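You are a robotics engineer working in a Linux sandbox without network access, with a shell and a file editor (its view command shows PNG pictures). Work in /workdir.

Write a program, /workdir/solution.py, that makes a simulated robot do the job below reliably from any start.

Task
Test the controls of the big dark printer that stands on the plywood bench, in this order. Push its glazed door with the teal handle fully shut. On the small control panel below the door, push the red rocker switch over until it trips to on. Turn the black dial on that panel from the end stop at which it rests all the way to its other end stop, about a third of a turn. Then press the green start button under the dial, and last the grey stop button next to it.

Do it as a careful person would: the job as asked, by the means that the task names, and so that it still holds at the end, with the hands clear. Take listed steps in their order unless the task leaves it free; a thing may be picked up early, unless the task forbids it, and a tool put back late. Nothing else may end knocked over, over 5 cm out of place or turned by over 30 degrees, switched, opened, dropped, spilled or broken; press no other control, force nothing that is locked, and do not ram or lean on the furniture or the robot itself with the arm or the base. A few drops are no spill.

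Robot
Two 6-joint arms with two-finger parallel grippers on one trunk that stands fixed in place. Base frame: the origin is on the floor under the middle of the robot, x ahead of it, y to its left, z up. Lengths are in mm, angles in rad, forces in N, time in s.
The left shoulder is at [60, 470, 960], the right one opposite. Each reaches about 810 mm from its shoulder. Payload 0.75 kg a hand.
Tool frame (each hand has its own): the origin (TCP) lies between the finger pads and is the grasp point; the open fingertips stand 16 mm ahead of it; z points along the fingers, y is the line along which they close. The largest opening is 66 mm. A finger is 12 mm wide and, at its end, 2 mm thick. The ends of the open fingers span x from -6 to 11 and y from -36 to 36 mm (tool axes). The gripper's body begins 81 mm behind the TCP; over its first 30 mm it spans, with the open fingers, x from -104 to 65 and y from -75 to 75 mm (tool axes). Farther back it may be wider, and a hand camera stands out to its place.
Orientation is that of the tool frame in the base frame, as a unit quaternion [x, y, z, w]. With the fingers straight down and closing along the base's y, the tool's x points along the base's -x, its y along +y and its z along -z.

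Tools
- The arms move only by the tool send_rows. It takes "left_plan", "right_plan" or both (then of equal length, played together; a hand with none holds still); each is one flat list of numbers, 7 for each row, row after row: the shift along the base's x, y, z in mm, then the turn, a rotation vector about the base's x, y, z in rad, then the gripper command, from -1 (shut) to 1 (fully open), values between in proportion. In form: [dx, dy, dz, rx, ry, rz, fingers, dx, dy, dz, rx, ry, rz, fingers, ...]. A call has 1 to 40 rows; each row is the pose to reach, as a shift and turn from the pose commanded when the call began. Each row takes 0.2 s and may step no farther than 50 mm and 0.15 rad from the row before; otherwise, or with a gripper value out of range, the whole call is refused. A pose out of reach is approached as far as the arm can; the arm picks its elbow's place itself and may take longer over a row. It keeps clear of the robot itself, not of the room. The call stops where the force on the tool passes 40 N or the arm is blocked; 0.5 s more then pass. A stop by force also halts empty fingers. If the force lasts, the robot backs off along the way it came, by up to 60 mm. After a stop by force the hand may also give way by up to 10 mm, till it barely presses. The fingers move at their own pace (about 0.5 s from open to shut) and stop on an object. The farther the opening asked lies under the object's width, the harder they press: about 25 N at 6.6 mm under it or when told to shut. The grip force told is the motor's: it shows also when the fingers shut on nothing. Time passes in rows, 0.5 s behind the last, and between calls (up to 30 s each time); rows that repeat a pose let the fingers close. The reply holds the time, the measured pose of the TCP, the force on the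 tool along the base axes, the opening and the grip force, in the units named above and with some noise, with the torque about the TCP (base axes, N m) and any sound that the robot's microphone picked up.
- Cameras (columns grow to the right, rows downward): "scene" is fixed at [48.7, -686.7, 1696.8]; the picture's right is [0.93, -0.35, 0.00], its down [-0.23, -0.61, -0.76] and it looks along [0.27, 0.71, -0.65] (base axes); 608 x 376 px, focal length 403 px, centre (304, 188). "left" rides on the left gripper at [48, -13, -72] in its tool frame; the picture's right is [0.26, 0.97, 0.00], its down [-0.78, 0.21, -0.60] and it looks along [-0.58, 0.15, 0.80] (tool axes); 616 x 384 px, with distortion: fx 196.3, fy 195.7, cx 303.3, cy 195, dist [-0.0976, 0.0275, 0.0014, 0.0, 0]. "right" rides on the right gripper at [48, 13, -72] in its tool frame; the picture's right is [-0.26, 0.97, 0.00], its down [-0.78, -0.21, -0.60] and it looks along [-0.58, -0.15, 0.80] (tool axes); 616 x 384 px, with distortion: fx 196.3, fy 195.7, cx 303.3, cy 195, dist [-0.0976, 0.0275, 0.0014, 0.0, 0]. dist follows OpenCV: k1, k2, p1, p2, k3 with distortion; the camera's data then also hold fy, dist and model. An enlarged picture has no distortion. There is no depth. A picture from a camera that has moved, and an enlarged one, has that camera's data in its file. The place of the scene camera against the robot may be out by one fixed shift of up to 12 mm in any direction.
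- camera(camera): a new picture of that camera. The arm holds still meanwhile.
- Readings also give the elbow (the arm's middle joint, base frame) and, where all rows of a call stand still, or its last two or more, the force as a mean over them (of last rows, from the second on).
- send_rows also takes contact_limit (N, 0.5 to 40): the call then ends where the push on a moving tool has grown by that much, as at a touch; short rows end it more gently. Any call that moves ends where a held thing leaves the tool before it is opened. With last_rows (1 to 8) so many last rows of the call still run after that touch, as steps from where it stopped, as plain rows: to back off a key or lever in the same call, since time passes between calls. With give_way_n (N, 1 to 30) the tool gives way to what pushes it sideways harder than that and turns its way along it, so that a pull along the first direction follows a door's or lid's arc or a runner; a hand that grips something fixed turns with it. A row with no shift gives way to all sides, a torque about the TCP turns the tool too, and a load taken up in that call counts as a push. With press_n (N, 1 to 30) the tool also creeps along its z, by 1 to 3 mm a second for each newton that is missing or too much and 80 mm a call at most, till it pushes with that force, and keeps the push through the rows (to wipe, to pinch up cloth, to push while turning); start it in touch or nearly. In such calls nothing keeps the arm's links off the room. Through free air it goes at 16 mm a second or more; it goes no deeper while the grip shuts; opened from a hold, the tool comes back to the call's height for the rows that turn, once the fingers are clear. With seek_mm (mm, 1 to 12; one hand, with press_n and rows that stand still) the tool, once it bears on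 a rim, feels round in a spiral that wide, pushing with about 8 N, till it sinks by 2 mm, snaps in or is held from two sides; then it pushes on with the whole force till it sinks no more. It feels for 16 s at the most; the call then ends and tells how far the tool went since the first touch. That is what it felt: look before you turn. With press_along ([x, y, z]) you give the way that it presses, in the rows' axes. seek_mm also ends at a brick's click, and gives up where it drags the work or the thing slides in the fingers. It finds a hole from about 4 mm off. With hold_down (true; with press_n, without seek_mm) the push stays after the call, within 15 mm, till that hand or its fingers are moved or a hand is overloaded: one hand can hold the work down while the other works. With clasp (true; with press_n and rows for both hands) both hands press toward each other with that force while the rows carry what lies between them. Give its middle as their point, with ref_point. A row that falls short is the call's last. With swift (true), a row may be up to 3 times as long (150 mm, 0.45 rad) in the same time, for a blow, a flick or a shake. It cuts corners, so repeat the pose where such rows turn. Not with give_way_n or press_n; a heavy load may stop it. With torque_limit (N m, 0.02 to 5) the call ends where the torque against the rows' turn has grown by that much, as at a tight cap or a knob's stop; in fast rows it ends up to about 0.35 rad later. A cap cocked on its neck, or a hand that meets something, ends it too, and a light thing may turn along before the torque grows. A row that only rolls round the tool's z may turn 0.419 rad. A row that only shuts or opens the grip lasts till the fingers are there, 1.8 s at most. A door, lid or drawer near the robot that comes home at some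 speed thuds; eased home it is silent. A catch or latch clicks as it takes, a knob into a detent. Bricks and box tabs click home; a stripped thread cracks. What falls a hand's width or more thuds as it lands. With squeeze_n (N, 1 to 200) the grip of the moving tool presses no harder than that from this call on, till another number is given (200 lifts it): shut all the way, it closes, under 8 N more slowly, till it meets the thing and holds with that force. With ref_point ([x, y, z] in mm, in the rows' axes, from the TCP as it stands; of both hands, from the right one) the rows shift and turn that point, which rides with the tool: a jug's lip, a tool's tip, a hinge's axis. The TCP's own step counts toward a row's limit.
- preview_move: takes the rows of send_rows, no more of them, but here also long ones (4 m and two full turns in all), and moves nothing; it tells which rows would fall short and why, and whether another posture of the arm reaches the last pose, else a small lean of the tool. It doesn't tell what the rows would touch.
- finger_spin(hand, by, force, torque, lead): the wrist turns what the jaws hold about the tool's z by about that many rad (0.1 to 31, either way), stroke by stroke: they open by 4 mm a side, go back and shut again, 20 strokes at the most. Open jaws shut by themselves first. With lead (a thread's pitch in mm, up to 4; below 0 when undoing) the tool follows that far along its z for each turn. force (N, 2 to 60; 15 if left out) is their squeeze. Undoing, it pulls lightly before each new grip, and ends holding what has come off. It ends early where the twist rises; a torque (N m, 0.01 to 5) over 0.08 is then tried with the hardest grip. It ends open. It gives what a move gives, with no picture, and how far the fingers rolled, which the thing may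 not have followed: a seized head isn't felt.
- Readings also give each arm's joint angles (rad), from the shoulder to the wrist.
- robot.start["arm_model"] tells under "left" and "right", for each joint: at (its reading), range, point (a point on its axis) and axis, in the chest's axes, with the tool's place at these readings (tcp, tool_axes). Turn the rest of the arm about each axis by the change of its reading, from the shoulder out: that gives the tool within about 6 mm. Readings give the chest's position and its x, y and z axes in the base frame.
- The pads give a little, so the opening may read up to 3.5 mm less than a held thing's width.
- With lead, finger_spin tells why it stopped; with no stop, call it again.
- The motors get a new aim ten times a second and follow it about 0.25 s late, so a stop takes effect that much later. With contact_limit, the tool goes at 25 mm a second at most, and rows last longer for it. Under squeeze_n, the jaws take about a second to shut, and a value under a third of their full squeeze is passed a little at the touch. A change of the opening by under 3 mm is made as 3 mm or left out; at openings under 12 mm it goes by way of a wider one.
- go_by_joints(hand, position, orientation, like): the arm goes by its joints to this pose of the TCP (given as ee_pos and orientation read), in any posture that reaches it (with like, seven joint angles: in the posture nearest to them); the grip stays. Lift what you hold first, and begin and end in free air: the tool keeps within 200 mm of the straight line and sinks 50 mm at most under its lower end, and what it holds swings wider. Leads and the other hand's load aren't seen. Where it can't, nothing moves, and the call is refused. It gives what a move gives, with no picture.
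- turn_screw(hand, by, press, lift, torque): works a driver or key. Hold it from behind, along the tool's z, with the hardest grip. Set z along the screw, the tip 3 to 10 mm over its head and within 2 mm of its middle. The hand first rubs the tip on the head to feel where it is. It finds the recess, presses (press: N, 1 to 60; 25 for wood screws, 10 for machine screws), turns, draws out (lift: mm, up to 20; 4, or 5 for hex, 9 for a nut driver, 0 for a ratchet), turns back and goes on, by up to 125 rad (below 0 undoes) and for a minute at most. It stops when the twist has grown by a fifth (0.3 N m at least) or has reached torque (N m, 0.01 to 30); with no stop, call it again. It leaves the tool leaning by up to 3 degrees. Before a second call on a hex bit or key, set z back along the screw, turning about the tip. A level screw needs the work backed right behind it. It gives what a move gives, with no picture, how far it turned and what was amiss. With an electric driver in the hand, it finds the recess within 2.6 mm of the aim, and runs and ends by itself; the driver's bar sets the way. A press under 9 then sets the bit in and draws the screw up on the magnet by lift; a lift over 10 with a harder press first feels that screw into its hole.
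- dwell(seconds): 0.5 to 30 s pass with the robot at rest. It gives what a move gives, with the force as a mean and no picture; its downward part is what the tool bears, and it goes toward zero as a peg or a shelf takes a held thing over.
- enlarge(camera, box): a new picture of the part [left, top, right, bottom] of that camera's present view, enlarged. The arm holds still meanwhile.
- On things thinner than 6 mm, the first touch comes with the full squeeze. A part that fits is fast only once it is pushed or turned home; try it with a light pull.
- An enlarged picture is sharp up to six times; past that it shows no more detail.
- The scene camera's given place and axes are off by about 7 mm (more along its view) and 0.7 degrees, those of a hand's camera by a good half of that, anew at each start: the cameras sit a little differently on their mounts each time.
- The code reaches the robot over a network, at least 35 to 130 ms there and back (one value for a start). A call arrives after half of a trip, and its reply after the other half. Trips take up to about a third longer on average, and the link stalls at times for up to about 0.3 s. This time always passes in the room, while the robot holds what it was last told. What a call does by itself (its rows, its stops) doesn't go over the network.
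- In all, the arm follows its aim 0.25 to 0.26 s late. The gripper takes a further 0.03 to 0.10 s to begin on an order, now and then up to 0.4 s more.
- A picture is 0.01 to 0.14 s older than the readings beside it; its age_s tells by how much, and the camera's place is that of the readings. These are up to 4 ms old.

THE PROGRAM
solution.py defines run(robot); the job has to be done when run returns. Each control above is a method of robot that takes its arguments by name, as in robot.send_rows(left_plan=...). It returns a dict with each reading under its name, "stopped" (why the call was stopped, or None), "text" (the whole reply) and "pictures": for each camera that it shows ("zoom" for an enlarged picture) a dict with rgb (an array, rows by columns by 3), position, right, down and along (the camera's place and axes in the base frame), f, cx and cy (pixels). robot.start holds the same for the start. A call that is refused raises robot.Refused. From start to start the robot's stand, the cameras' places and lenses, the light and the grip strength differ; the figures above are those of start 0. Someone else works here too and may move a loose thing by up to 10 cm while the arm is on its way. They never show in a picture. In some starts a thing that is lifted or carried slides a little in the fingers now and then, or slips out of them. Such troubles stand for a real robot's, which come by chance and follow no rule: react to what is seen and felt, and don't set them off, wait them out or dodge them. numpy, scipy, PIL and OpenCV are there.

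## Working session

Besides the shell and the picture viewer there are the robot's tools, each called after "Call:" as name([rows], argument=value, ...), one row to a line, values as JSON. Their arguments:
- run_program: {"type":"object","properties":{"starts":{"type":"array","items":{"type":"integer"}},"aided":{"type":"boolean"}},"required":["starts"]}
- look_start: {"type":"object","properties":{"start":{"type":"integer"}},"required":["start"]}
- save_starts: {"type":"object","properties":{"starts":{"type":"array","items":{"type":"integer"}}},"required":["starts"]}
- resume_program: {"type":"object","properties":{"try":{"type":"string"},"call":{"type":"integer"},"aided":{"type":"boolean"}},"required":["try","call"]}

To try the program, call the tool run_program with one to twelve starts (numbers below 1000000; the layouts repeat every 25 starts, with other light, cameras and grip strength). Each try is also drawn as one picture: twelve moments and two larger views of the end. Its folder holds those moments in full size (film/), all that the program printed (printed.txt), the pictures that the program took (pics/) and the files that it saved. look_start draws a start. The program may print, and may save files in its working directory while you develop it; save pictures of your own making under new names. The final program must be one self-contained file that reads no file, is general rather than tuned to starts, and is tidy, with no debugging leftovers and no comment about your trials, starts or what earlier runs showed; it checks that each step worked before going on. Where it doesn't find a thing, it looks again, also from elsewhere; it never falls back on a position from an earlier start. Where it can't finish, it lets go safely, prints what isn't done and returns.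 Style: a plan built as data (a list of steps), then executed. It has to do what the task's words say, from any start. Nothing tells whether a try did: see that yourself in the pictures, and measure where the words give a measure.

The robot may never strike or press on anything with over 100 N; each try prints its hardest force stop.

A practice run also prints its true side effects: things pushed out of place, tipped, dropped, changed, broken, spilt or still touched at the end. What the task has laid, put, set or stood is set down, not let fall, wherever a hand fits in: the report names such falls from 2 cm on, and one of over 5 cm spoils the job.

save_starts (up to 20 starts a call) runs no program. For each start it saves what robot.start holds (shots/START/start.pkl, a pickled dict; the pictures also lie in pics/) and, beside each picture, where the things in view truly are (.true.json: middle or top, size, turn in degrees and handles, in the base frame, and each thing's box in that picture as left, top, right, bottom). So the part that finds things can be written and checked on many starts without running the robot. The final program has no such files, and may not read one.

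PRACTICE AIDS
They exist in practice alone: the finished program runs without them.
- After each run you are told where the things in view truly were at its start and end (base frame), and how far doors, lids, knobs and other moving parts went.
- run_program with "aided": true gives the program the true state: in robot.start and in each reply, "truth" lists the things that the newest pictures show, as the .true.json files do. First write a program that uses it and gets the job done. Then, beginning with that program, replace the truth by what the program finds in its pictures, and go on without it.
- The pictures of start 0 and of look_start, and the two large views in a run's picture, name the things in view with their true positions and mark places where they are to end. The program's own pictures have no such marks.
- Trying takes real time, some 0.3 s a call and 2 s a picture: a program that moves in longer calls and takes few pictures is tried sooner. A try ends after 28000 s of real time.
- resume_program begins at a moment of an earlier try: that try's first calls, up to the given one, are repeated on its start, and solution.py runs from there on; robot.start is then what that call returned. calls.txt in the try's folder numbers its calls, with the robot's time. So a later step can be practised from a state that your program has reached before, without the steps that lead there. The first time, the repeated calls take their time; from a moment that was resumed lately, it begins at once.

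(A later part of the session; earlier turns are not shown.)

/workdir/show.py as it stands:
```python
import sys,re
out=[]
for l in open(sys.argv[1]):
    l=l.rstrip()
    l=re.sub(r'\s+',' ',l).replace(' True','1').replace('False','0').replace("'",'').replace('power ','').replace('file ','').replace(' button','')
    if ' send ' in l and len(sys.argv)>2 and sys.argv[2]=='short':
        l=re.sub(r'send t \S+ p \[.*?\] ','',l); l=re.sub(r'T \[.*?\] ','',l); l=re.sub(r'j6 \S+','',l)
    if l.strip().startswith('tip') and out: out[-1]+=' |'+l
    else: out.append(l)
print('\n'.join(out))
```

Call:
run_program(starts=[2,35], aided=true)

```text
start 2: the program ran to its end; ended at 68 s after 54 calls; force stops 0; side effects: none; picture: runs/010_start2/film.png
truly, at the start (base frame, mm): bench printer door middle [489.0, 158.0, 1142.0], turned to 25.0 degrees (shut 0.0, open 120.0); bench printer power switch middle [553.0, 116.0, 832.0], turned to -12.0 degrees (shut -12.0, open 12.0); bench printer file dial middle [551.0, 4.0, 846.0], turned to -60.0 degrees (shut -60.0, open 60.0); bench printer start button middle [552.0, 14.0, 820.0], slid to -0.0 (shut 0.0, open 2.0); bench printer stop button middle [552.0, -7.0, 820.0], slid to -0.0 (shut 0.0, open 2.0); lower left cabinet door middle [540.0, -568.0, 1094.0], turned to 0.0 degrees (shut 0.0, open 112.0); printer two door middle [590.0, -541.0, 1095.0], turned to 0.0 degrees (shut 0.0, open 88.0)
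truly, at the end (base frame, mm): bench printer door middle [570.0, 139.0, 1142.0], turned to 2.9 degrees (shut 0.0, open 120.0); bench printer power switch middle [553.0, 116.0, 832.0], turned to -12.0 degrees (shut -12.0, open 12.0); bench printer file dial middle [551.0, 4.0, 846.0], turned to -60.0 degrees (shut -60.0, open 60.0); bench printer start button middle [552.0, 14.0, 820.0], slid to -0.0 (shut 0.0, open 2.0); bench printer stop button middle [552.0, -7.0, 820.0], slid to -0.0 (shut 0.0, open 2.0); memory stick middle [572.0, -46.0, 851.0], turned 90.0 degrees; lower left cabinet door middle [540.0, -568.0, 1094.0], turned to 0.0 degrees (shut 0.0, open 112.0); printer two door middle [590.0, -541.0, 1095.0], turned to 0.0 degrees (shut 0.0, open 88.0); bench printer heated bed middle [808.0, 154.0, 1002.0], slid to -0.0 (shut -114.0, open 223.0); large print sheet middle [801.0, 155.0, 1021.0], turned -90.0 degrees; smoked side pane middle [750.0, -235.0, 921.0], turned -90.0 degrees; black spare panel middle [747.0, -245.0, 901.0], turned -90.0 degrees
truly, parts that move: bench printer door turns from 0 (shut) to 120 (open) degrees: 25 at the start, 1.9 to 25 on the way, 2.9 at the end; bench printer power switch turns from -12 (shut) to 12 (open) degrees: -12 at the start, -12 to -12 on the way, -12 at the end; bench printer file dial turns from -60 (shut) to 60 (open) degrees: -60 at the start, -60 to -60 on the way, -60 at the end; bench printer start button slides from 0 (shut) to 2 (open) mm: -0 at the start, -0 to -0 on the way, -0 at the end; bench printer stop button slides from 0 (shut) to 2 (open) mm: -0 at the start, -0 to -0 on the way, -0 at the end; lower left cabinet door turns from 0 (shut) to 112 (open) degrees: 0 at the start, 0 to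 0 on the way, 0 at the end; printer two door turns from 0 (shut) to 88 (open) degrees: 0 at the start, 0 to 0 on the way, 0 at the end; bench printer print head slides from -280 (shut) to 15 (open) mm: 0 at the start, 0 to 0 on the way, 0 at the end
origin [545.43 -19.83 843.4 ] lean [-1.56 -0.05 -0.67] rocker -11.9 dial -59.8
  #44 send t 58.4 p [453.9, 24.0, 859.8] F [2.3, -6.4, -0.2] T [0.04, -0.17, 0.15] w 65.7 0.1 j6 -1.405  
ROLL 30
  #45 truth {'door': 2.9, 'power switch': -12.0, 'file dial': -60.0, 'start button': -0.0, 'stop button': -0.0}
  fit [0.12 0.05 0.51 0.34 0.31 0.12 0.78 0.03] [ True  True  True  True  True  True  True False  True]
SEEN tcp [-34.11 -10.63  94.71] yaw -5.27 origin [544.34 -18.6  843.91] lean [-1.54  0.15 -1.42] rocker 1.1 dial -59.6
  #46 send t 60.3 p [453.3, 24.0, 857.3] F [2.3, -8.6, -1.9] T [0.03, -0.08, 0.36] w 65.7 0.1 j6 -1.929  
ROLL 60
  #47 truth {'door': 2.9, 'power switch': -12.0, 'file dial': -60.0, 'start button': -0.0, 'stop button': -0.0}
  fit [0.24 1.1  0.17 0.35 0.13 0.05 0.   0.14] [False  True  True  True  True  True  True  True  True]
SEEN tcp [-32.89 -13.97  94.66] yaw -6.13 origin [544.09 -18.82 844.63] lean [-1.45  0.5  -2.5 ] rocker -11.3 dial -59.2
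  #48 send t 62.0 p [453.9, 24.3, 855.4] F [2.9, -9.2, -2.8] T [0.04, -0.33, 0.23] w 65.7 0.2 j6 -2.192  
ROLL 75
  #49 truth {'door': 2.9, 'power switch': -12.0, 'file dial': -60.0, 'start button': -0.0, 'stop button': -0.0}
  fit [0.59 0.13 1.12 0.29 0.28 0.07 0.09 0.15 0.25] [ True  True  True  True  True  True  True  True  True]
SEEN tcp [-33.14 -15.09  93.48] yaw -6.54 origin [543.53 -19.34 844.14] lean [-1.41  1.45 -2.86] rocker -10.0 dial -59.4
  #50 send t 64.1 p [454.1, 27.2, 855.4] F [-2.0, 5.3, 0.7] T [0.09, -0.14, -0.06] w 65.7 0.1 j6 -1.426  
ROLL 30
  #51 truth {'door': 2.9, 'power switch': -12.0, 'file dial': -60.0, 'start button': -0.0, 'stop button': -0.0}
  fit [0.1  0.1  0.63 0.24 0.17 0.04 0.05 0.05] [ True  True  True  True  True  True  True False  True]
SEEN tcp [-37.14 -14.45  93.61] yaw -6.78 origin [543.02 -20.78 843.49] lean [-1.41  0.39 -2.74] rocker -10.7 dial -59.6
  #52 send t 66.0 p [454.7, 28.0, 857.8] F [-3.6, 12.3, 2.7] T [0.03, 0.08, -0.31] w 65.7 0.1 j6 -0.916  
ROLL 0
  #53 truth {'door': 2.9, 'power switch': -12.0, 'file dial': -60.0, 'start button': -0.0, 'stop button': -0.0}
  fit [0.24 0.1  0.55 0.33 0.06 0.12 0.1  0.09 0.07] [ True  True  True  True  True  True  True  True  True]
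SEEN tcp [-39.74 -12.18  94.39] yaw -6.92 origin [543.32 -22.78 843.49] lean [-1.45 -0.06 -2.78] rocker -11.9 dial -59.8
  #54 send t 67.7 p [416.3, 31.4, 861.8] F [7.1, -15.7, -9.2] T [-0.06, 0.32, -0.17] w 65.7 0.1 j6 -0.848  
tip [-38.59 -19.07 116.53] lag [ 3.93 21.1   3.43]

start 35: the program ran to its end; ended at 72 s after 57 calls; force stops 0; side effects: none; picture: runs/010_start35/film.png
truly, at the start (base frame, mm): bench printer door middle [389.0, 208.0, 1142.0], turned to 25.0 degrees (shut 0.0, open 120.0); bench printer power switch middle [453.0, 166.0, 832.0], turned to -12.0 degrees (shut -12.0, open 12.0); bench printer file dial middle [451.0, 54.0, 846.0], turned to -60.0 degrees (shut -60.0, open 60.0); bench printer start button middle [452.0, 64.0, 820.0], slid to -0.0 (shut 0.0, open 2.0); bench printer stop button middle [452.0, 43.0, 820.0], slid to -0.0 (shut 0.0, open 2.0); lower left cabinet door middle [440.0, -518.0, 1094.0], turned to 0.0 degrees (shut 0.0, open 112.0); printer two door middle [490.0, -491.0, 1095.0], turned to 0.0 degrees (shut 0.0, open 88.0); printer two print head middle [635.0, -581.0, 1240.0], slid to 0.0 (shut -216.0, open 26.0); bench printer print head middle [590.0, 61.0, 1317.0], slid to 0.0 (shut -280.0, open 15.0); bench printer gantry middle [625.0, 193.0, 1297.0], slid to 0.0 (shut -35.0, open 325.0); printer two heated bed middle [675.0, -473.0, 935.0], slid to -0.0 (shut -54.0, open 214.0)
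truly, at the end (base frame, mm): bench printer door middle [480.0, 189.0, 1142.0], turned to -0.0 degrees (shut 0.0, open 120.0); bench printer power switch middle [453.0, 166.0, 832.0], turned to -12.0 degrees (shut -12.0, open 12.0); bench printer file dial middle [451.0, 54.0, 846.0], turned to -60.0 degrees (shut -60.0, open 60.0); bench printer start button middle [452.0, 64.0, 820.0], slid to -0.0 (shut 0.0, open 2.0); bench printer stop button middle [452.0, 43.0, 820.0], slid to -0.0 (shut 0.0, open 2.0); lower left cabinet door middle [440.0, -518.0, 1094.0], turned to 0.0 degrees (shut 0.0, open 112.0); memory stick middle [473.0, 4.0, 851.0], turned 90.0 degrees; printer two door middle [490.0, -491.0, 1095.0], turned to 0.0 degrees (shut 0.0, open 88.0); printer two print head middle [635.0, -581.0, 1240.0], slid to 0.0 (shut -216.0, open 26.0); bench printer heated bed middle [708.0, 204.0, 1002.0], slid to -0.0 (shut -114.0, open 223.0); large print sheet middle [701.0, 205.0, 1021.0], turned -90.0 degrees; smoked side pane middle [650.0, -185.0, 921.0], turned -90.0 degrees; printer two heated bed middle [675.0, -473.0, 935.0], slid to -0.0 (shut -54.0, open 214.0)
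truly, parts that move: bench printer door turns from 0 (shut) to 120 (open) degrees: 25 at the start, 0 to 25 on the way, -0 at the end; bench printer power switch turns from -12 (shut) to 12 (open) degrees: -12 at the start, -12 to -12 on the way, -12 at the end; bench printer file dial turns from -60 (shut) to 60 (open) degrees: -60 at the start, -60 to -60 on the way, -60 at the end; bench printer start button slides from 0 (shut) to 2 (open) mm: -0 at the start, -0 to -0 on the way, -0 at the end; bench printer stop button slides from 0 (shut) to 2 (open) mm: -0 at the start, -0 to -0 on the way, -0 at the end; lower left cabinet door turns from 0 (shut) to 112 (open) degrees: 0 at the start, 0 to 0 on the way, 0 at the end; printer two door turns from 0 (shut) to 88 (open) degrees: 0 at the start, 0 to 0 on the way, 0 at the end; printer two print head slides from -216 (shut) to 26 (open) mm: 0 at the start, 0 to 0 on the way, 0 at the end
94.65] yaw -0.18 origin [461.72  50.17 844.48] lean [1.33 1.11 0.26] rocker -11.4 dial -59.8
  #47 send t 61.7 p [368.7, 89.1, 860.8] F [0.5, -2.6, -0.3] T [-0.03, -0.09, 0.01] w 66.1 0.1 j6 -1.093  
ROLL 30
  #48 truth {'door': -0.0, 'power switch': -12.0, 'file dial': -60.0, 'start button': -0.0, 'stop button': -0.0}
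  fit [0.07 0.16 0.44 0.15 0.24 0.09 0.14 0.08] [ True  True  True  True  True  True  True False  True]
SEEN tcp [-36.99 -10.19  93.53] yaw 0.08 origin [461.46  52.24 844.82] lean [1.43 1.46 0.5 ] rocker -6.2 dial -59.7
  #49 send t 63.6 p [368.5, 89.2, 859.0] F [-0.2, -4.9, -1.9] T [0.02, -0.32, 0.13] w 66.1 0.1 j6 -1.621  
ROLL 60
  #50 truth {'door': -0.0, 'power switch': -12.0, 'file dial': -60.0, 'start button': -0.0, 'stop button': -0.0}
  fit [0.45 0.97 0.2  0.27 0.05 0.14 0.04 0.16] [False  True  True  True  True  True  True  True  True]
SEEN tcp [-35.73 -12.59  93.31] yaw -0.11 origin [461.59  53.28 845.39] lean [1.62 1.8  0.61] rocker -10.2 dial -59.4
  #51 send t 65.5 p [368.8, 88.8, 858.7] F [0.5, -5.5, -2.1] T [0.03, -0.04, 0.05] w 66.1 0.1 j6 -1.88  
ROLL 75
  #52 truth {'door': -0.0, 'power switch': -12.0, 'file dial': -60.0, 'start button': -0.0, 'stop button': -0.0}
  fit [0.75 0.49 1.01 0.24 0.03 0.1  0.13 0.17 0.21] [ True  True  True  True  True  True  True  True  True]
SEEN tcp [-35.21 -12.69  92.83] yaw 0.14 origin [461.62  53.82 845.31] lean [1.45 2.39 0.91] rocker -11.2 dial -59.6
  #53 send t 67.8 p [368.8, 91.1, 858.9] F [-0.1, 1.6, -0.1] T [-0.04, 0.21, -0.03] w 66.1 0.0 j6 -1.108  
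ROLL 30
  #54 truth {'door': -0.0, 'power switch': -12.0, 'file dial': -60.0, 'start button': -0.0, 'stop button': -0.0}
  fit [0.09 0.04 0.45 0.19 0.27 0.13 0.06 0.04] [ True  True  True  True  True  True  True False  True]
SEEN tcp [-38.58 -11.71  93.22] yaw 0.62 origin [462.05  53.52 844.46] lean [1.44 1.51 1.2 ] rocker -11.0 dial -59.6
  #55 send t 69.7 p [369.2, 92.1, 859.3] F [-1.7, 9.1, 3.4] T [-0.05, 0.32, -0.2] w 66.1 0.0 j6 -0.593  
ROLL 0
  #56 truth {'door': -0.0, 'power switch': -12.0, 'file dial': -60.0, 'start button': -0.0, 'stop button': -0.0}
  fit [0.29 0.1  0.47 0.28 0.29 0.19 0.12 0.1  0.07] [ True  True  True  True  True  True  True  True  True]
SEEN tcp [-41.37 -11.32  93.57] yaw 0.46 origin [462.6   51.47 844.39] lean [1.17 1.1  0.94] rocker -11.5 dial -59.7
  #57 send t 71.5 p [331.4, 88.1, 865.8] F [4.3, -12.6, -9.7] T [0.0, 0.27, -0.31] w 66.1 0.1 j6 -0.592  
tip [-37.72 -15.49 115.73] lag [ 3.89 12.06  3.21]
```

```bash
cd /workdir; for s in 2 35; do python3 show.py runs/010_start$s/printed.txt | grep -v truth | grep -v "fit " | sed 's/send t [0-9.]* //; s/T \[[^]]*\] //; s/ j6 [-0-9.]*//' | grep -v "^ROLL" | head -52; done
```

```text
 #1 p [180.3, 329.6, 1167.0] F [2.0, 0.3, -7.9] w 66.0 0.0
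 #2 p [179.6, 329.7, 1171.4] F [-1.6, 0.9, -6.3] w 66.0 0.0
 #3 p [228.6, 289.2, 1069.7] F [2.8, -11.8, 6.3] w 66.0 0.2
FINGERS [ 41.42 -11.89 -65.47] 0.06577828727711221 [array([ 75, 135]), array([521, 244])]
 #5 p [215.0, 174.1, 1040.2] F [3.2, 12.8, -1.1] w 66.0 0.0
SEEN tcp [-179.89 95.59 375.97] yaw -3.89 origin [537.09 -28.09 844.68] lean [-0.2 0.58 0. ] rocker -11.3 dial -59.5
 #8 p [191.5, 47.4, 1142.2] F [2.6, 15.1, -2.8] w 66.0 0.1
HANDLE [ 382.23 -25.88 1118.1 ] 1781 22.25 9.630256749558567
 #10 p [378.1, 50.0, 1114.9] F [-6.6, 14.1, -3.2] w 0.0 16.4
 #11 p [510.1, -5.0, 1113.2] F [-13.2, 17.6, -3.6] w 0.0 17.1
expected end [ 541.19 -5.28 1116.46] lag [ 2.48 -0.06 6.43]
 #12 p [512.2, -5.8, 1113.4] F [-12.7, 18.6, -2.2] w 0.0 16.5
 #13 p [514.2, -6.0, 1113.1] F [-12.9, 18.5, -2.8] w 0.0 16.7
 #14 p [516.7, -5.9, 1112.5] F [-12.2, 17.9, -2.9] w 0.0 16.7
 #15 p [518.5, -6.1, 1112.1] F [-13.9, 18.0, -3.9] w 0.0 16.7
 #16 p [520.4, -6.1, 1112.4] F [-12.9, 18.4, -3.0] w 0.0 16.7
 #17 p [521.9, -6.2, 1112.6] F [-13.8, 18.0, -4.4] w 0.0 17.0
 #18 p [524.7, -5.9, 1112.5] F [-12.8, 18.4, -3.1] w 0.0 16.1
 #19 p [526.4, -6.0, 1112.7] F [-14.3, 18.9, -2.9] w 0.0 16.2
 #20 p [528.3, -6.0, 1112.7] F [-13.1, 17.4, -3.3] w 0.0 16.8
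 #21 p [530.1, -6.7, 1111.9] F [-13.3, 19.1, -2.1] w 0.0 17.0
 #22 p [532.2, -6.8, 1111.8] F [-14.7, 18.7, -4.3] w 0.0 16.6
 #23 p [534.3, -7.0, 1111.8] F [-14.7, 19.7, -2.8] w 0.0 16.8
 #24 p [535.4, -7.1, 1112.1] F [-15.9, 19.7, -4.4] w 0.0 16.8
 #25 p [537.3, -7.4, 1112.0] F [-18.7, 23.0, -4.6] w 0.0 16.7
 #26 p [537.8, -8.3, 1112.2] F [-20.9, 23.7, -4.0] w 0.0 17.1
 #27 p [539.2, -8.5, 1111.9] F [-22.5, 25.6, -3.9] w 0.0 17.0
 #28 p [488.2, -9.3, 1091.6] F [13.9, -20.9, -0.7] w 0.0 16.6
lag [-3.56 6.14 28.03]
 #29 p [373.6, 29.6, 1064.0] F [6.4, -17.8, -2.1] w 65.7 0.1
 #30 p [411.3, 27.7, 894.8] F [-6.3, 14.7, 5.0] w 65.7 0.0 |tip [-47.13 12.71 122.09] lag [ 3.65 4.19 -1.2 ]
SEEN tcp [-38.59 11.39 145.93] yaw -3.94 origin [545.46 -20.21 843.63] lean [-1.32 -0.07 -0. ] rocker -11.6 dial -59.7
 #32 p [438.7, 27.3, 865.1] F [-7.0, 15.4, 6.4] w 65.7 0.1 |tip [-40.11 -9.57 95.44] lag [ 3.72 5.81 -1.64]
 #33 p [453.7, 26.3, 862.0] F [-8.2, 12.1, 5.9] w 65.7 0.1 |tip [-40.11 -8.52 80.13] lag [ 3.82 6.27 -1.77]
 #34 p [453.9, 26.1, 862.0] F [-7.3, 11.6, 6.4] w 65.7 0.2
SEEN tcp [-38.36 -8.26 96.21] yaw -3.80 origin [545.91 -18.45 843.42] lean [-1.63 -0.21 -0. ] rocker -11.9 dial -59.9
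 #36 p [454.7, 26.1, 862.2] F [-5.8, 13.1, 5.3] w 65.7 0.1
SEEN tcp [-39.96 -8.29 95.26] yaw -4.32 origin [545.28 -20.81 843.91] lean [-1.59 0.09 -0.18] rocker -13.0 dial -59.6
 #38 p [455.3, 26.8, 862.5] F [-5.8, 15.2, 6.1] w 65.7 0.0
SEEN tcp [-42.56 -9.96 94.71] yaw -4.62 origin [545.35 -23.17 845.97] lean [-1.88 0.03 -0.71] rocker -16.7 dial -60.7
 #40 p [454.7, 25.0, 862.1] F [-1.3, 1.3, 2.4] w 65.7 0.1
SEEN tcp [-38.86 -8.52 95.24] yaw -5.01 origin [544.85 -21.91 844.04] lean [-1.56 0.24 -0.71] rocker -13.5 dial -60.1
 #42 p [454.6, 24.8, 861.5] F [2.0, -4.7, 1.4] w 65.7 0.0
SEEN tcp [-37.14 -8.55 95.49] yaw -4.64 origin [545.43 -19.83 843.4 ] lean [-1.56 -0.05 -0.67] rocker -11.9 dial -59.8
 #44 p [453.9, 24.0, 859.8] F [2.3, -6.4, -0.2] w 65.7 0.1
SEEN tcp [-34.11 -10.63 94.71] yaw -5.27 origin [544.34 -18.6 843.91] lean [-1.54 0.15 -1.42] rocker 1.1 dial -59.6
 #46 p [453.3, 24.0, 857.3] F [2.3, -8.6, -1.9] w 65.7 0.1
SEEN tcp [-32.89 -13.97 94.66] yaw -6.13 origin [544.09 -18.82 844.63] lean [-1.45 0.5 -2.5 ] rocker -11.3 dial -59.2
 #48 p [453.9, 24.3, 855.4] F [2.9, -9.2, -2.8] w 65.7 0.2
SEEN tcp [-33.14 -15.09 93.48] yaw -6.54 origin [543.53 -19.34 844.14] lean [-1.41 1.45 -2.86] rocker -10.0 dial -59.4
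 #50 p [454.1, 27.2, 855.4] F [-2.0, 5.3, 0.7] w 65.7 0.1
SEEN tcp [-37.14 -14.45 93.61] yaw -6.78 origin [543.02 -20.78 843.49] lean [-1.41 0.39 -2.74] rocker -10.7 dial -59.6
 #1 p [179.6, 328.6, 1173.9] F [3.7, -7.9, 10.7] w 66.1 0.1
 #2 p [180.9, 332.1, 1169.6] F [5.5, -3.4, 4.6] w 66.1 0.2
 #3 p [228.0, 290.3, 1069.4] F [2.7, -10.3, 6.8] w 66.1 0.0
FINGERS [ 47.32 -13.25 -72.17] 0.09922611438767603 [array([ 92, 155]), array([500, 252])]
 #5 p [216.5, 174.3, 1036.9] F [2.1, 12.5, -1.8] w 66.1 0.0
SEEN tcp [-124.35 117.66 287.26] yaw 1.15 origin [462.64 54.86 844.62] lean [ 0.53 1.5 -0.01] rocker -11.0 dial -59.9
 #8 p [189.8, 129.3, 1142.8] F [4.4, 12.3, -3.7] w 66.1 0.0
HANDLE [ 294.63 38.89 1114.54] 2590 23.75 1.7741362221513775
 #10 p [286.9, 123.4, 1117.9] F [-3.1, 11.0, -4.4] w 0.0 26.2
 #11 p [432.7, 77.0, 1113.1] F [-8.5, 12.6, -2.5] w 0.0 25.8
expected end [ 464.76 78.15 1116.4 ] lag [ 3.48 -3.55 4.31]
 #12 p [435.0, 76.4, 1113.2] F [-8.6, 13.2, -3.0] w 0.0 25.5
 #13 p [437.0, 76.5, 1113.8] F [-9.3, 13.3, -1.5] w 0.0 25.4
 #14 p [439.2, 76.9, 1113.5] F [-9.4, 13.4, -3.1] w 0.0 25.6
 #15 p [440.2, 76.2, 1114.3] F [-8.9, 13.2, -2.3] w 0.0 25.5
 #16 p [442.8, 76.3, 1114.3] F [-9.2, 13.3, -3.4] w 0.0 25.6
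 #17 p [444.4, 76.3, 1113.9] F [-8.7, 13.5, -1.8] w 0.0 25.8
 #18 p [446.5, 76.4, 1114.2] F [-9.0, 13.5, -1.6] w 0.0 25.8
 #19 p [448.4, 76.0, 1114.0] F [-10.3, 13.7, -1.7] w 0.0 25.7
 #20 p [449.9, 75.8, 1114.0] F [-12.3, 15.9, -3.8] w 0.0 26.2
 #21 p [450.9, 75.6, 1114.1] F [-15.3, 16.3, -4.9] w 0.0 26.3
 #22 p [451.9, 75.7, 1113.8] F [-16.4, 17.6, -3.8] w 0.0 25.7
 #23 p [453.1, 75.4, 1114.0] F [-19.1, 19.3, -5.1] w 0.0 26.2
 #24 p [454.4, 75.1, 1114.1] F [-21.4, 21.2, -4.3] w 0.0 26.3
 #25 p [456.9, 75.2, 1114.0] F [-20.9, 19.8, -3.4] w 0.0 26.0
 #26 p [458.3, 75.2, 1114.2] F [-20.7, 19.6, -1.8] w 0.0 25.5
 #27 p [460.7, 75.2, 1114.1] F [-20.0, 18.8, -3.6] w 0.0 25.7 click
 #28 p [462.3, 75.3, 1113.9] F [-19.7, 17.9, -2.2] w 0.0 25.6
 #29 p [464.2, 75.1, 1114.1] F [-23.8, 21.2, -4.1] w 0.0 25.8
 #30 p [464.5, 75.0, 1114.0] F [-27.9, 23.7, -5.0] w 0.0 26.3
 #31 p [416.7, 69.2, 1104.0] F [9.0, -16.4, -0.3] w 0.0 25.8
lag [-2.52 3.81 13.41]
 #32 p [304.3, 111.8, 1059.5] F [4.6, -15.2, -3.1] w 66.1 0.0
 #33 p [332.1, 98.7, 889.1] F [-3.7, 12.7, 5.4] w 66.1 0.1 |tip [-46.45 7.13 120.88] lag [ 5.21 0.2 -3.77]
SEEN tcp [-47.26 6.85 137.26] yaw -0.65 origin [461.61 49.97 844.68] lean [ 1.46 1.27 -0.02] rocker -11.7 dial -59.7
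 #35 p [353.0, 91.2, 866.8] F [-4.4, 11.5, 6.0] w 66.1 0.1 |tip [-40.07 -8.84 94.94] lag [ 5.09 1.05 -3.86]
 #36 p [367.9, 89.0, 863.6] F [-3.2, 7.1, 5.1] w 66.1 0.1 |tip [-37.94 -7.74 79.71] lag [ 3.05 0.81 -3.58]
 #37 p [368.3, 88.7, 863.8] F [-3.3, 5.3, 4.9] w 66.1 0.1
SEEN tcp [-38.49 -7.31 95.77] yaw -0.43 origin [462.09 49.51 844.43] lean [ 1.3 1.06 -0.01] rocker -11.4 dial -59.7
 #39 p [368.4, 89.2, 863.5] F [-2.0, 6.7, 5.3] w 66.1 0.0
SEEN tcp [-40.94 -7.69 95.42] yaw -0.37 origin [461.97 47.66 844.59] lean [ 1.25 1.13 -0.03] rocker -11.6 dial -58.9
 #41 p [368.0, 90.6, 862.7] F [-3.6, 12.1, 6.6] w 66.1 0.1
SEEN tcp [-43.72 -9.98 94.9 ] yaw 0.15 origin [462.09 47.13 846.14] lean [1.2 0.99 0.23] rocker -12.2 dial -60.3
 #43 p [368.4, 89.9, 862.4] F [-1.5, 5.7, 2.9] w 66.1 0.1
SEEN tcp [-41.36 -8.88 94.92] yaw -0.20 origin [461.94 48.2 844.78] lean [1.2 1.12 0.25] rocker -12.2 dial -59.8
 #45 p [368.4, 89.0, 862.0] F [-0.7, -0.9, 0.2] w 66.1 0.1
SEEN tcp [-38.53 -8.91 94.65] yaw -0.18 origin [461.72 50.17 844.48] lean [1.33 1.11 0.26] rocker -11.4 dial -59.8
 #47 p [368.7, 89.1, 860.8] F [0.5, -2.6, -0.3] w 66.1 0.1
SEEN tcp [-36.99 -10.19 93.53] yaw 0.08 origin [461.46 52.24 844.82] lean [1.43 1.46 0.5 ] rocker -6.2 dial -59.7
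 #49 p [368.5, 89.2, 859.0] F [-0.2, -4.9, -1.9] w 66.1 0.1
SEEN tcp [-35.73 -12.59 93.31] yaw -0.11 origin [461.59 53.28 845.39] lean [1.62 1.8 0.61] rocker -10.2 dial -59.4
 #51 p [368.8, 88.8, 858.7] F [0.5, -5.5, -2.1] w 66.1 0.1
```

```bash
cd /workdir && ls && cat vis.py
```

```text
base.py
body.py
kin.py
meas.py
meas2.py
mont.py
mot.py
pics
runs
shim.py
shots
show.py
solution.py
start0
t1.py
tab.py
v
vis.py
from dataclasses import dataclass
from itertools import product

import cv2
import numpy as np
from scipy.optimize import least_squares
from scipy.spatial.transform import Rotation

# The control panel. Its frame: origin on its face under the middle of the dial,
# axes to the right, up the face and out of it. Lengths in mm, angles in degrees.
PANEL_TILT = 16.0
PANEL_CORNERS = np.array(list(product((-128.0, 26.0), (-42.0, 26.0), (0.0,))))
LABELS = np.array([      # middle (right, up), width and height of the printed words
    (-112.6, 12.1, 18.5, 3.6),   # POWER
    (-15.3, 12.4, 13.0, 3.6),    # GEAR
    (0.1, 17.0, 14.0, 2.6),      # HEAT
    (14.5, 12.3, 10.5, 3.2),     # KNOB
    (-9.8, -33.2, 16.0, 3.0),    # START
    (10.2, -33.2, 15.0, 3.0)])   # STOP
ROCKER = np.array([-112.0, -11.7, 0.0])     # its pivot
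ROCKER_MARKS = np.array([                   # I and O: up and out from the pivot, width, height
    (7.4, 8.1, 2.0, 6.5),
    (-5.6, 8.2, 5.0, 6.5)])
ROCKER_THROW = 12.0
DIAL_HEIGHT, DIAL_RADIUS, DIAL_THROW, POINTER_RADIUS = 18.0, 10.5, 60.0, 5.8
BUTTONS = {"start": np.array([-10.5, -24.4, 4.5]), "stop": np.array([10.5, -24.4, 4.5])}


def unit(v):
    return v / np.linalg.norm(v, axis=-1, keepdims=True)


def turn(axis, degrees):
    return Rotation.from_euler(axis, degrees, degrees=True).as_matrix()


def panel_axes(yaw):
    """The panel's axes in the base frame, for a level printer turned by yaw."""
    return turn("ZY", [yaw, PANEL_TILT]) @ np.array([[0, 0, -1.0], [-1, 0, 0], [0, 1, 0]])


class View:
    """A picture with its camera's data."""

    def __init__(self, picture):
        self.rgb = np.asarray(picture["rgb"])
        self.position = np.asarray(picture["position"], float)
        axes = np.column_stack([picture[k] for k in ("right", "down", "along")])
        self.axes = Rotation.from_matrix(axes).as_matrix()
        self.matrix = np.array([[picture["f"], 0, picture["cx"] - 0.5],
                                [0, picture.get("fy", picture["f"]), picture["cy"] - 0.5],
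                                [0, 0, 1]])
        self.dist = np.asarray(picture.get("dist", np.zeros(5)), float)

    def rays(self, pixels):
        """Unit directions through these pixels, in the camera's axes."""
        pixels = np.asarray(pixels, float).reshape(-1, 1, 2)
        flat = cv2.undistortPoints(pixels, self.matrix, self.dist)[:, 0]
        return unit(np.c_[flat, np.ones(len(flat))])

    def pixels(self, points):
        """Where points, given in the camera's axes, fall in the picture."""
        points = np.asarray(points, float).reshape(-1, 3)
        return cv2.projectPoints(points, np.zeros(3), np.zeros(3), self.matrix, self.dist)[0][:, 0]

    def patches(self, colour, least):
        """The pixels of each patch of a colour, the largest first."""
        r, g, b = cv2.GaussianBlur(self.rgb.astype(np.float32), (0, 0), 0.8).transpose(2, 0, 1)
        mask = {"red": (r > 1.7 * g + 8) & (r > 1.5 * b + 8),
                "green": (g > 1.25 * r + 5) & (g > 1.1 * b + 3),
                "teal": (g > 1.3 * r + 20) & (b > 1.15 * r + 12) & (g > 0.95 * b)}[colour]
        count, index, stats, _ = cv2.connectedComponentsWithStats(mask.astype(np.uint8))
        order = sorted(range(1, count), key=lambda i: -stats[i, cv2.CC_STAT_AREA])
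        return [np.argwhere(index == i)[:, ::-1] for i in order if stats[i, cv2.CC_STAT_AREA] >= least]


@dataclass
class Sighting:
    """The panel as one picture shows it."""
    origin: np.ndarray      # in the camera's axes
    axes: np.ndarray        # in the camera's axes
    rocker: float = 0.0     # positive is on
    dial: float = 0.0       # clockwise from the top

    def to_camera(self, points):
        return self.origin + points @ self.axes.T

    def marks(self):
        """The middles of the white marks on the panel: words, rocker marks, pointer."""
        words = np.c_[LABELS[:, :2], np.zeros(len(LABELS))]
        rocker = ROCKER + np.c_[np.zeros(2), ROCKER_MARKS[:, :2]] @ turn("x", -self.rocker).T
        pointer = turn("z", -self.dial) @ [0, POINTER_RADIUS, DIAL_HEIGHT]
        return np.vstack([words, rocker, pointer])


def white_strokes(view, seen, centre, reach):
    """Thin white strokes on the plane through centre, flattened; also each cell's place."""
    cell = 0.25
    right, up = np.meshgrid(*(np.arange(-r - 3, r + 3 + cell, cell) for r in reach))
    offsets = np.dstack([right, up, np.zeros_like(up)])
    where = view.pixels(seen.to_camera(centre + offsets)).reshape(*up.shape, 2).astype(np.float32)
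    flat = cv2.remap(view.rgb.min(axis=2).astype(np.float32), where, None, cv2.INTER_LINEAR)
    flat = cv2.GaussianBlur(flat, (0, 0), 0.8)
    return cv2.morphologyEx(flat, cv2.MORPH_TOPHAT, np.ones((13, 13))), offsets


def weigh(strokes, window):
    """Weights that pick the mark out of a window, or None where it holds no mark."""
    peak = np.percentile(strokes[window], 98)
    return np.clip(strokes - 0.3 * peak, 0, None) * window if peak > 18 else None


def find_mark(view, seen, centre, size, slack):
    """The middle of the white mark of this size within slack of centre, or None."""
    strokes, offsets = white_strokes(view, seen, centre, size / 2 + slack)
    fit = cv2.blur(strokes, tuple(int(4 * s) | 1 for s in size))
    fit[np.any(np.abs(offsets[..., :2]) > slack, axis=2)] = -1
    best = offsets[np.unravel_index(fit.argmax(), fit.shape)]
    weights = weigh(strokes, np.all(np.abs(offsets - best)[..., :2] <= size / 2 + 0.7, axis=2))
    return None if weights is None else centre + np.average(offsets, axis=(0, 1), weights=weights)


def find_pointer(view, seen):
    """The middle and the angle of the dial's white pointer, or (None, None)."""
    centre = np.array([0, 0, DIAL_HEIGHT])
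    strokes, offsets = white_strokes(view, seen, centre, (DIAL_RADIUS, DIAL_RADIUS))
    fit = cv2.GaussianBlur(strokes, (0, 0), 5) * (np.linalg.norm(offsets, axis=2) < DIAL_RADIUS - 2)
    best = np.unravel_index(fit.argmax(), fit.shape)
    weights = weigh(strokes, np.linalg.norm(offsets - offsets[best], axis=2) < 7)
    if weights is None or weights[best] == 0:
        return None, None
    index = cv2.connectedComponents((weights > 0).astype(np.uint8))[1]
    bar = index == index[best]
    middle = np.average(offsets[bar], axis=0, weights=weights[bar])
    along = np.linalg.eigh(np.cov(offsets[bar].T, aweights=weights[bar]))[1][:, -1]
    along *= np.sign(along @ middle)
    return centre + middle, np.degrees(np.arctan2(along[0], along[1]))


def fit_panel(view, guess, dbg=None):
    """Refine a guess on the panel's white marks. None unless nearly all are where they belong."""
    sizes = np.vstack([LABELS[:, 2:], ROCKER_MARKS[:, 2:]])
    seen = guess
    for slack in (4.0, 2.5, 1.5):
        found = [find_mark(view, seen, centre, size, slack) for centre, size in zip(seen.marks(), sizes)]
        pointer, dial = find_pointer(view, seen)
        found.append(pointer)
        used = np.array([point is not None for point in found])
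        if used.sum() < len(used) - 2:
            return None
        rays = unit(seen.to_camera(np.array([point for point in found if point is not None])))

        def varied(x):
            axes = Rotation.from_rotvec(x[3:6], degrees=True).as_matrix() @ guess.axes
            return Sighting(x[:3], axes, x[6], dial or 0.0)

        def misses(x):
            points = varied(x).to_camera(varied(x).marks()[used])
            return np.cross(points, rays)

        start = np.r_[seen.origin, Rotation.from_matrix(seen.axes @ guess.axes.T).as_rotvec(degrees=True), seen.rocker]
        x = least_squares(lambda x: np.r_[misses(x).ravel(), 0.03 * x[3:6], 0.002 * x[6]], start,
                          loss="cauchy", f_scale=slack / 5).x
        seen = varied(x)
    good = np.zeros(len(used), bool)
    good[used] = np.linalg.norm(misses(x), axis=1) < 0.8
    if dbg is not None: dbg.update(miss=np.linalg.norm(misses(x), axis=1), used=used, rays=rays, good=good)
    return seen if good.sum() >= len(good) - 2 and good[-3] and good[-1] else None


def colour_guesses(view, axes):
    """Places of the panel that would put the rocker on a red patch and the start button on a green one."""
    spots = np.array([ROCKER + (0, 0, 6), BUTTONS["start"]]) @ axes.T
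    for red, green in product(view.patches("red", 12)[:4], view.patches("green", 6)[:4]):
        rays = view.rays([red.mean(axis=0), green.mean(axis=0)])
        span = spots[1] - spots[0]
        ranges = np.linalg.lstsq(np.c_[-rays[0], rays[1]], span, rcond=None)[0]
        joined = ranges[1] * rays[1] - ranges[0] * rays[0]
        if ranges.min() > 60 and ranges.max() < 900 and np.linalg.norm(joined - span) < 25:
            lined_up = Rotation.align_vectors(joined, span)[0].as_matrix() @ axes
            ranges *= np.linalg.norm(span) / np.linalg.norm(joined)
            yield Sighting(ranges[1] * rays[1] - lined_up @ BUTTONS["start"], lined_up)
```

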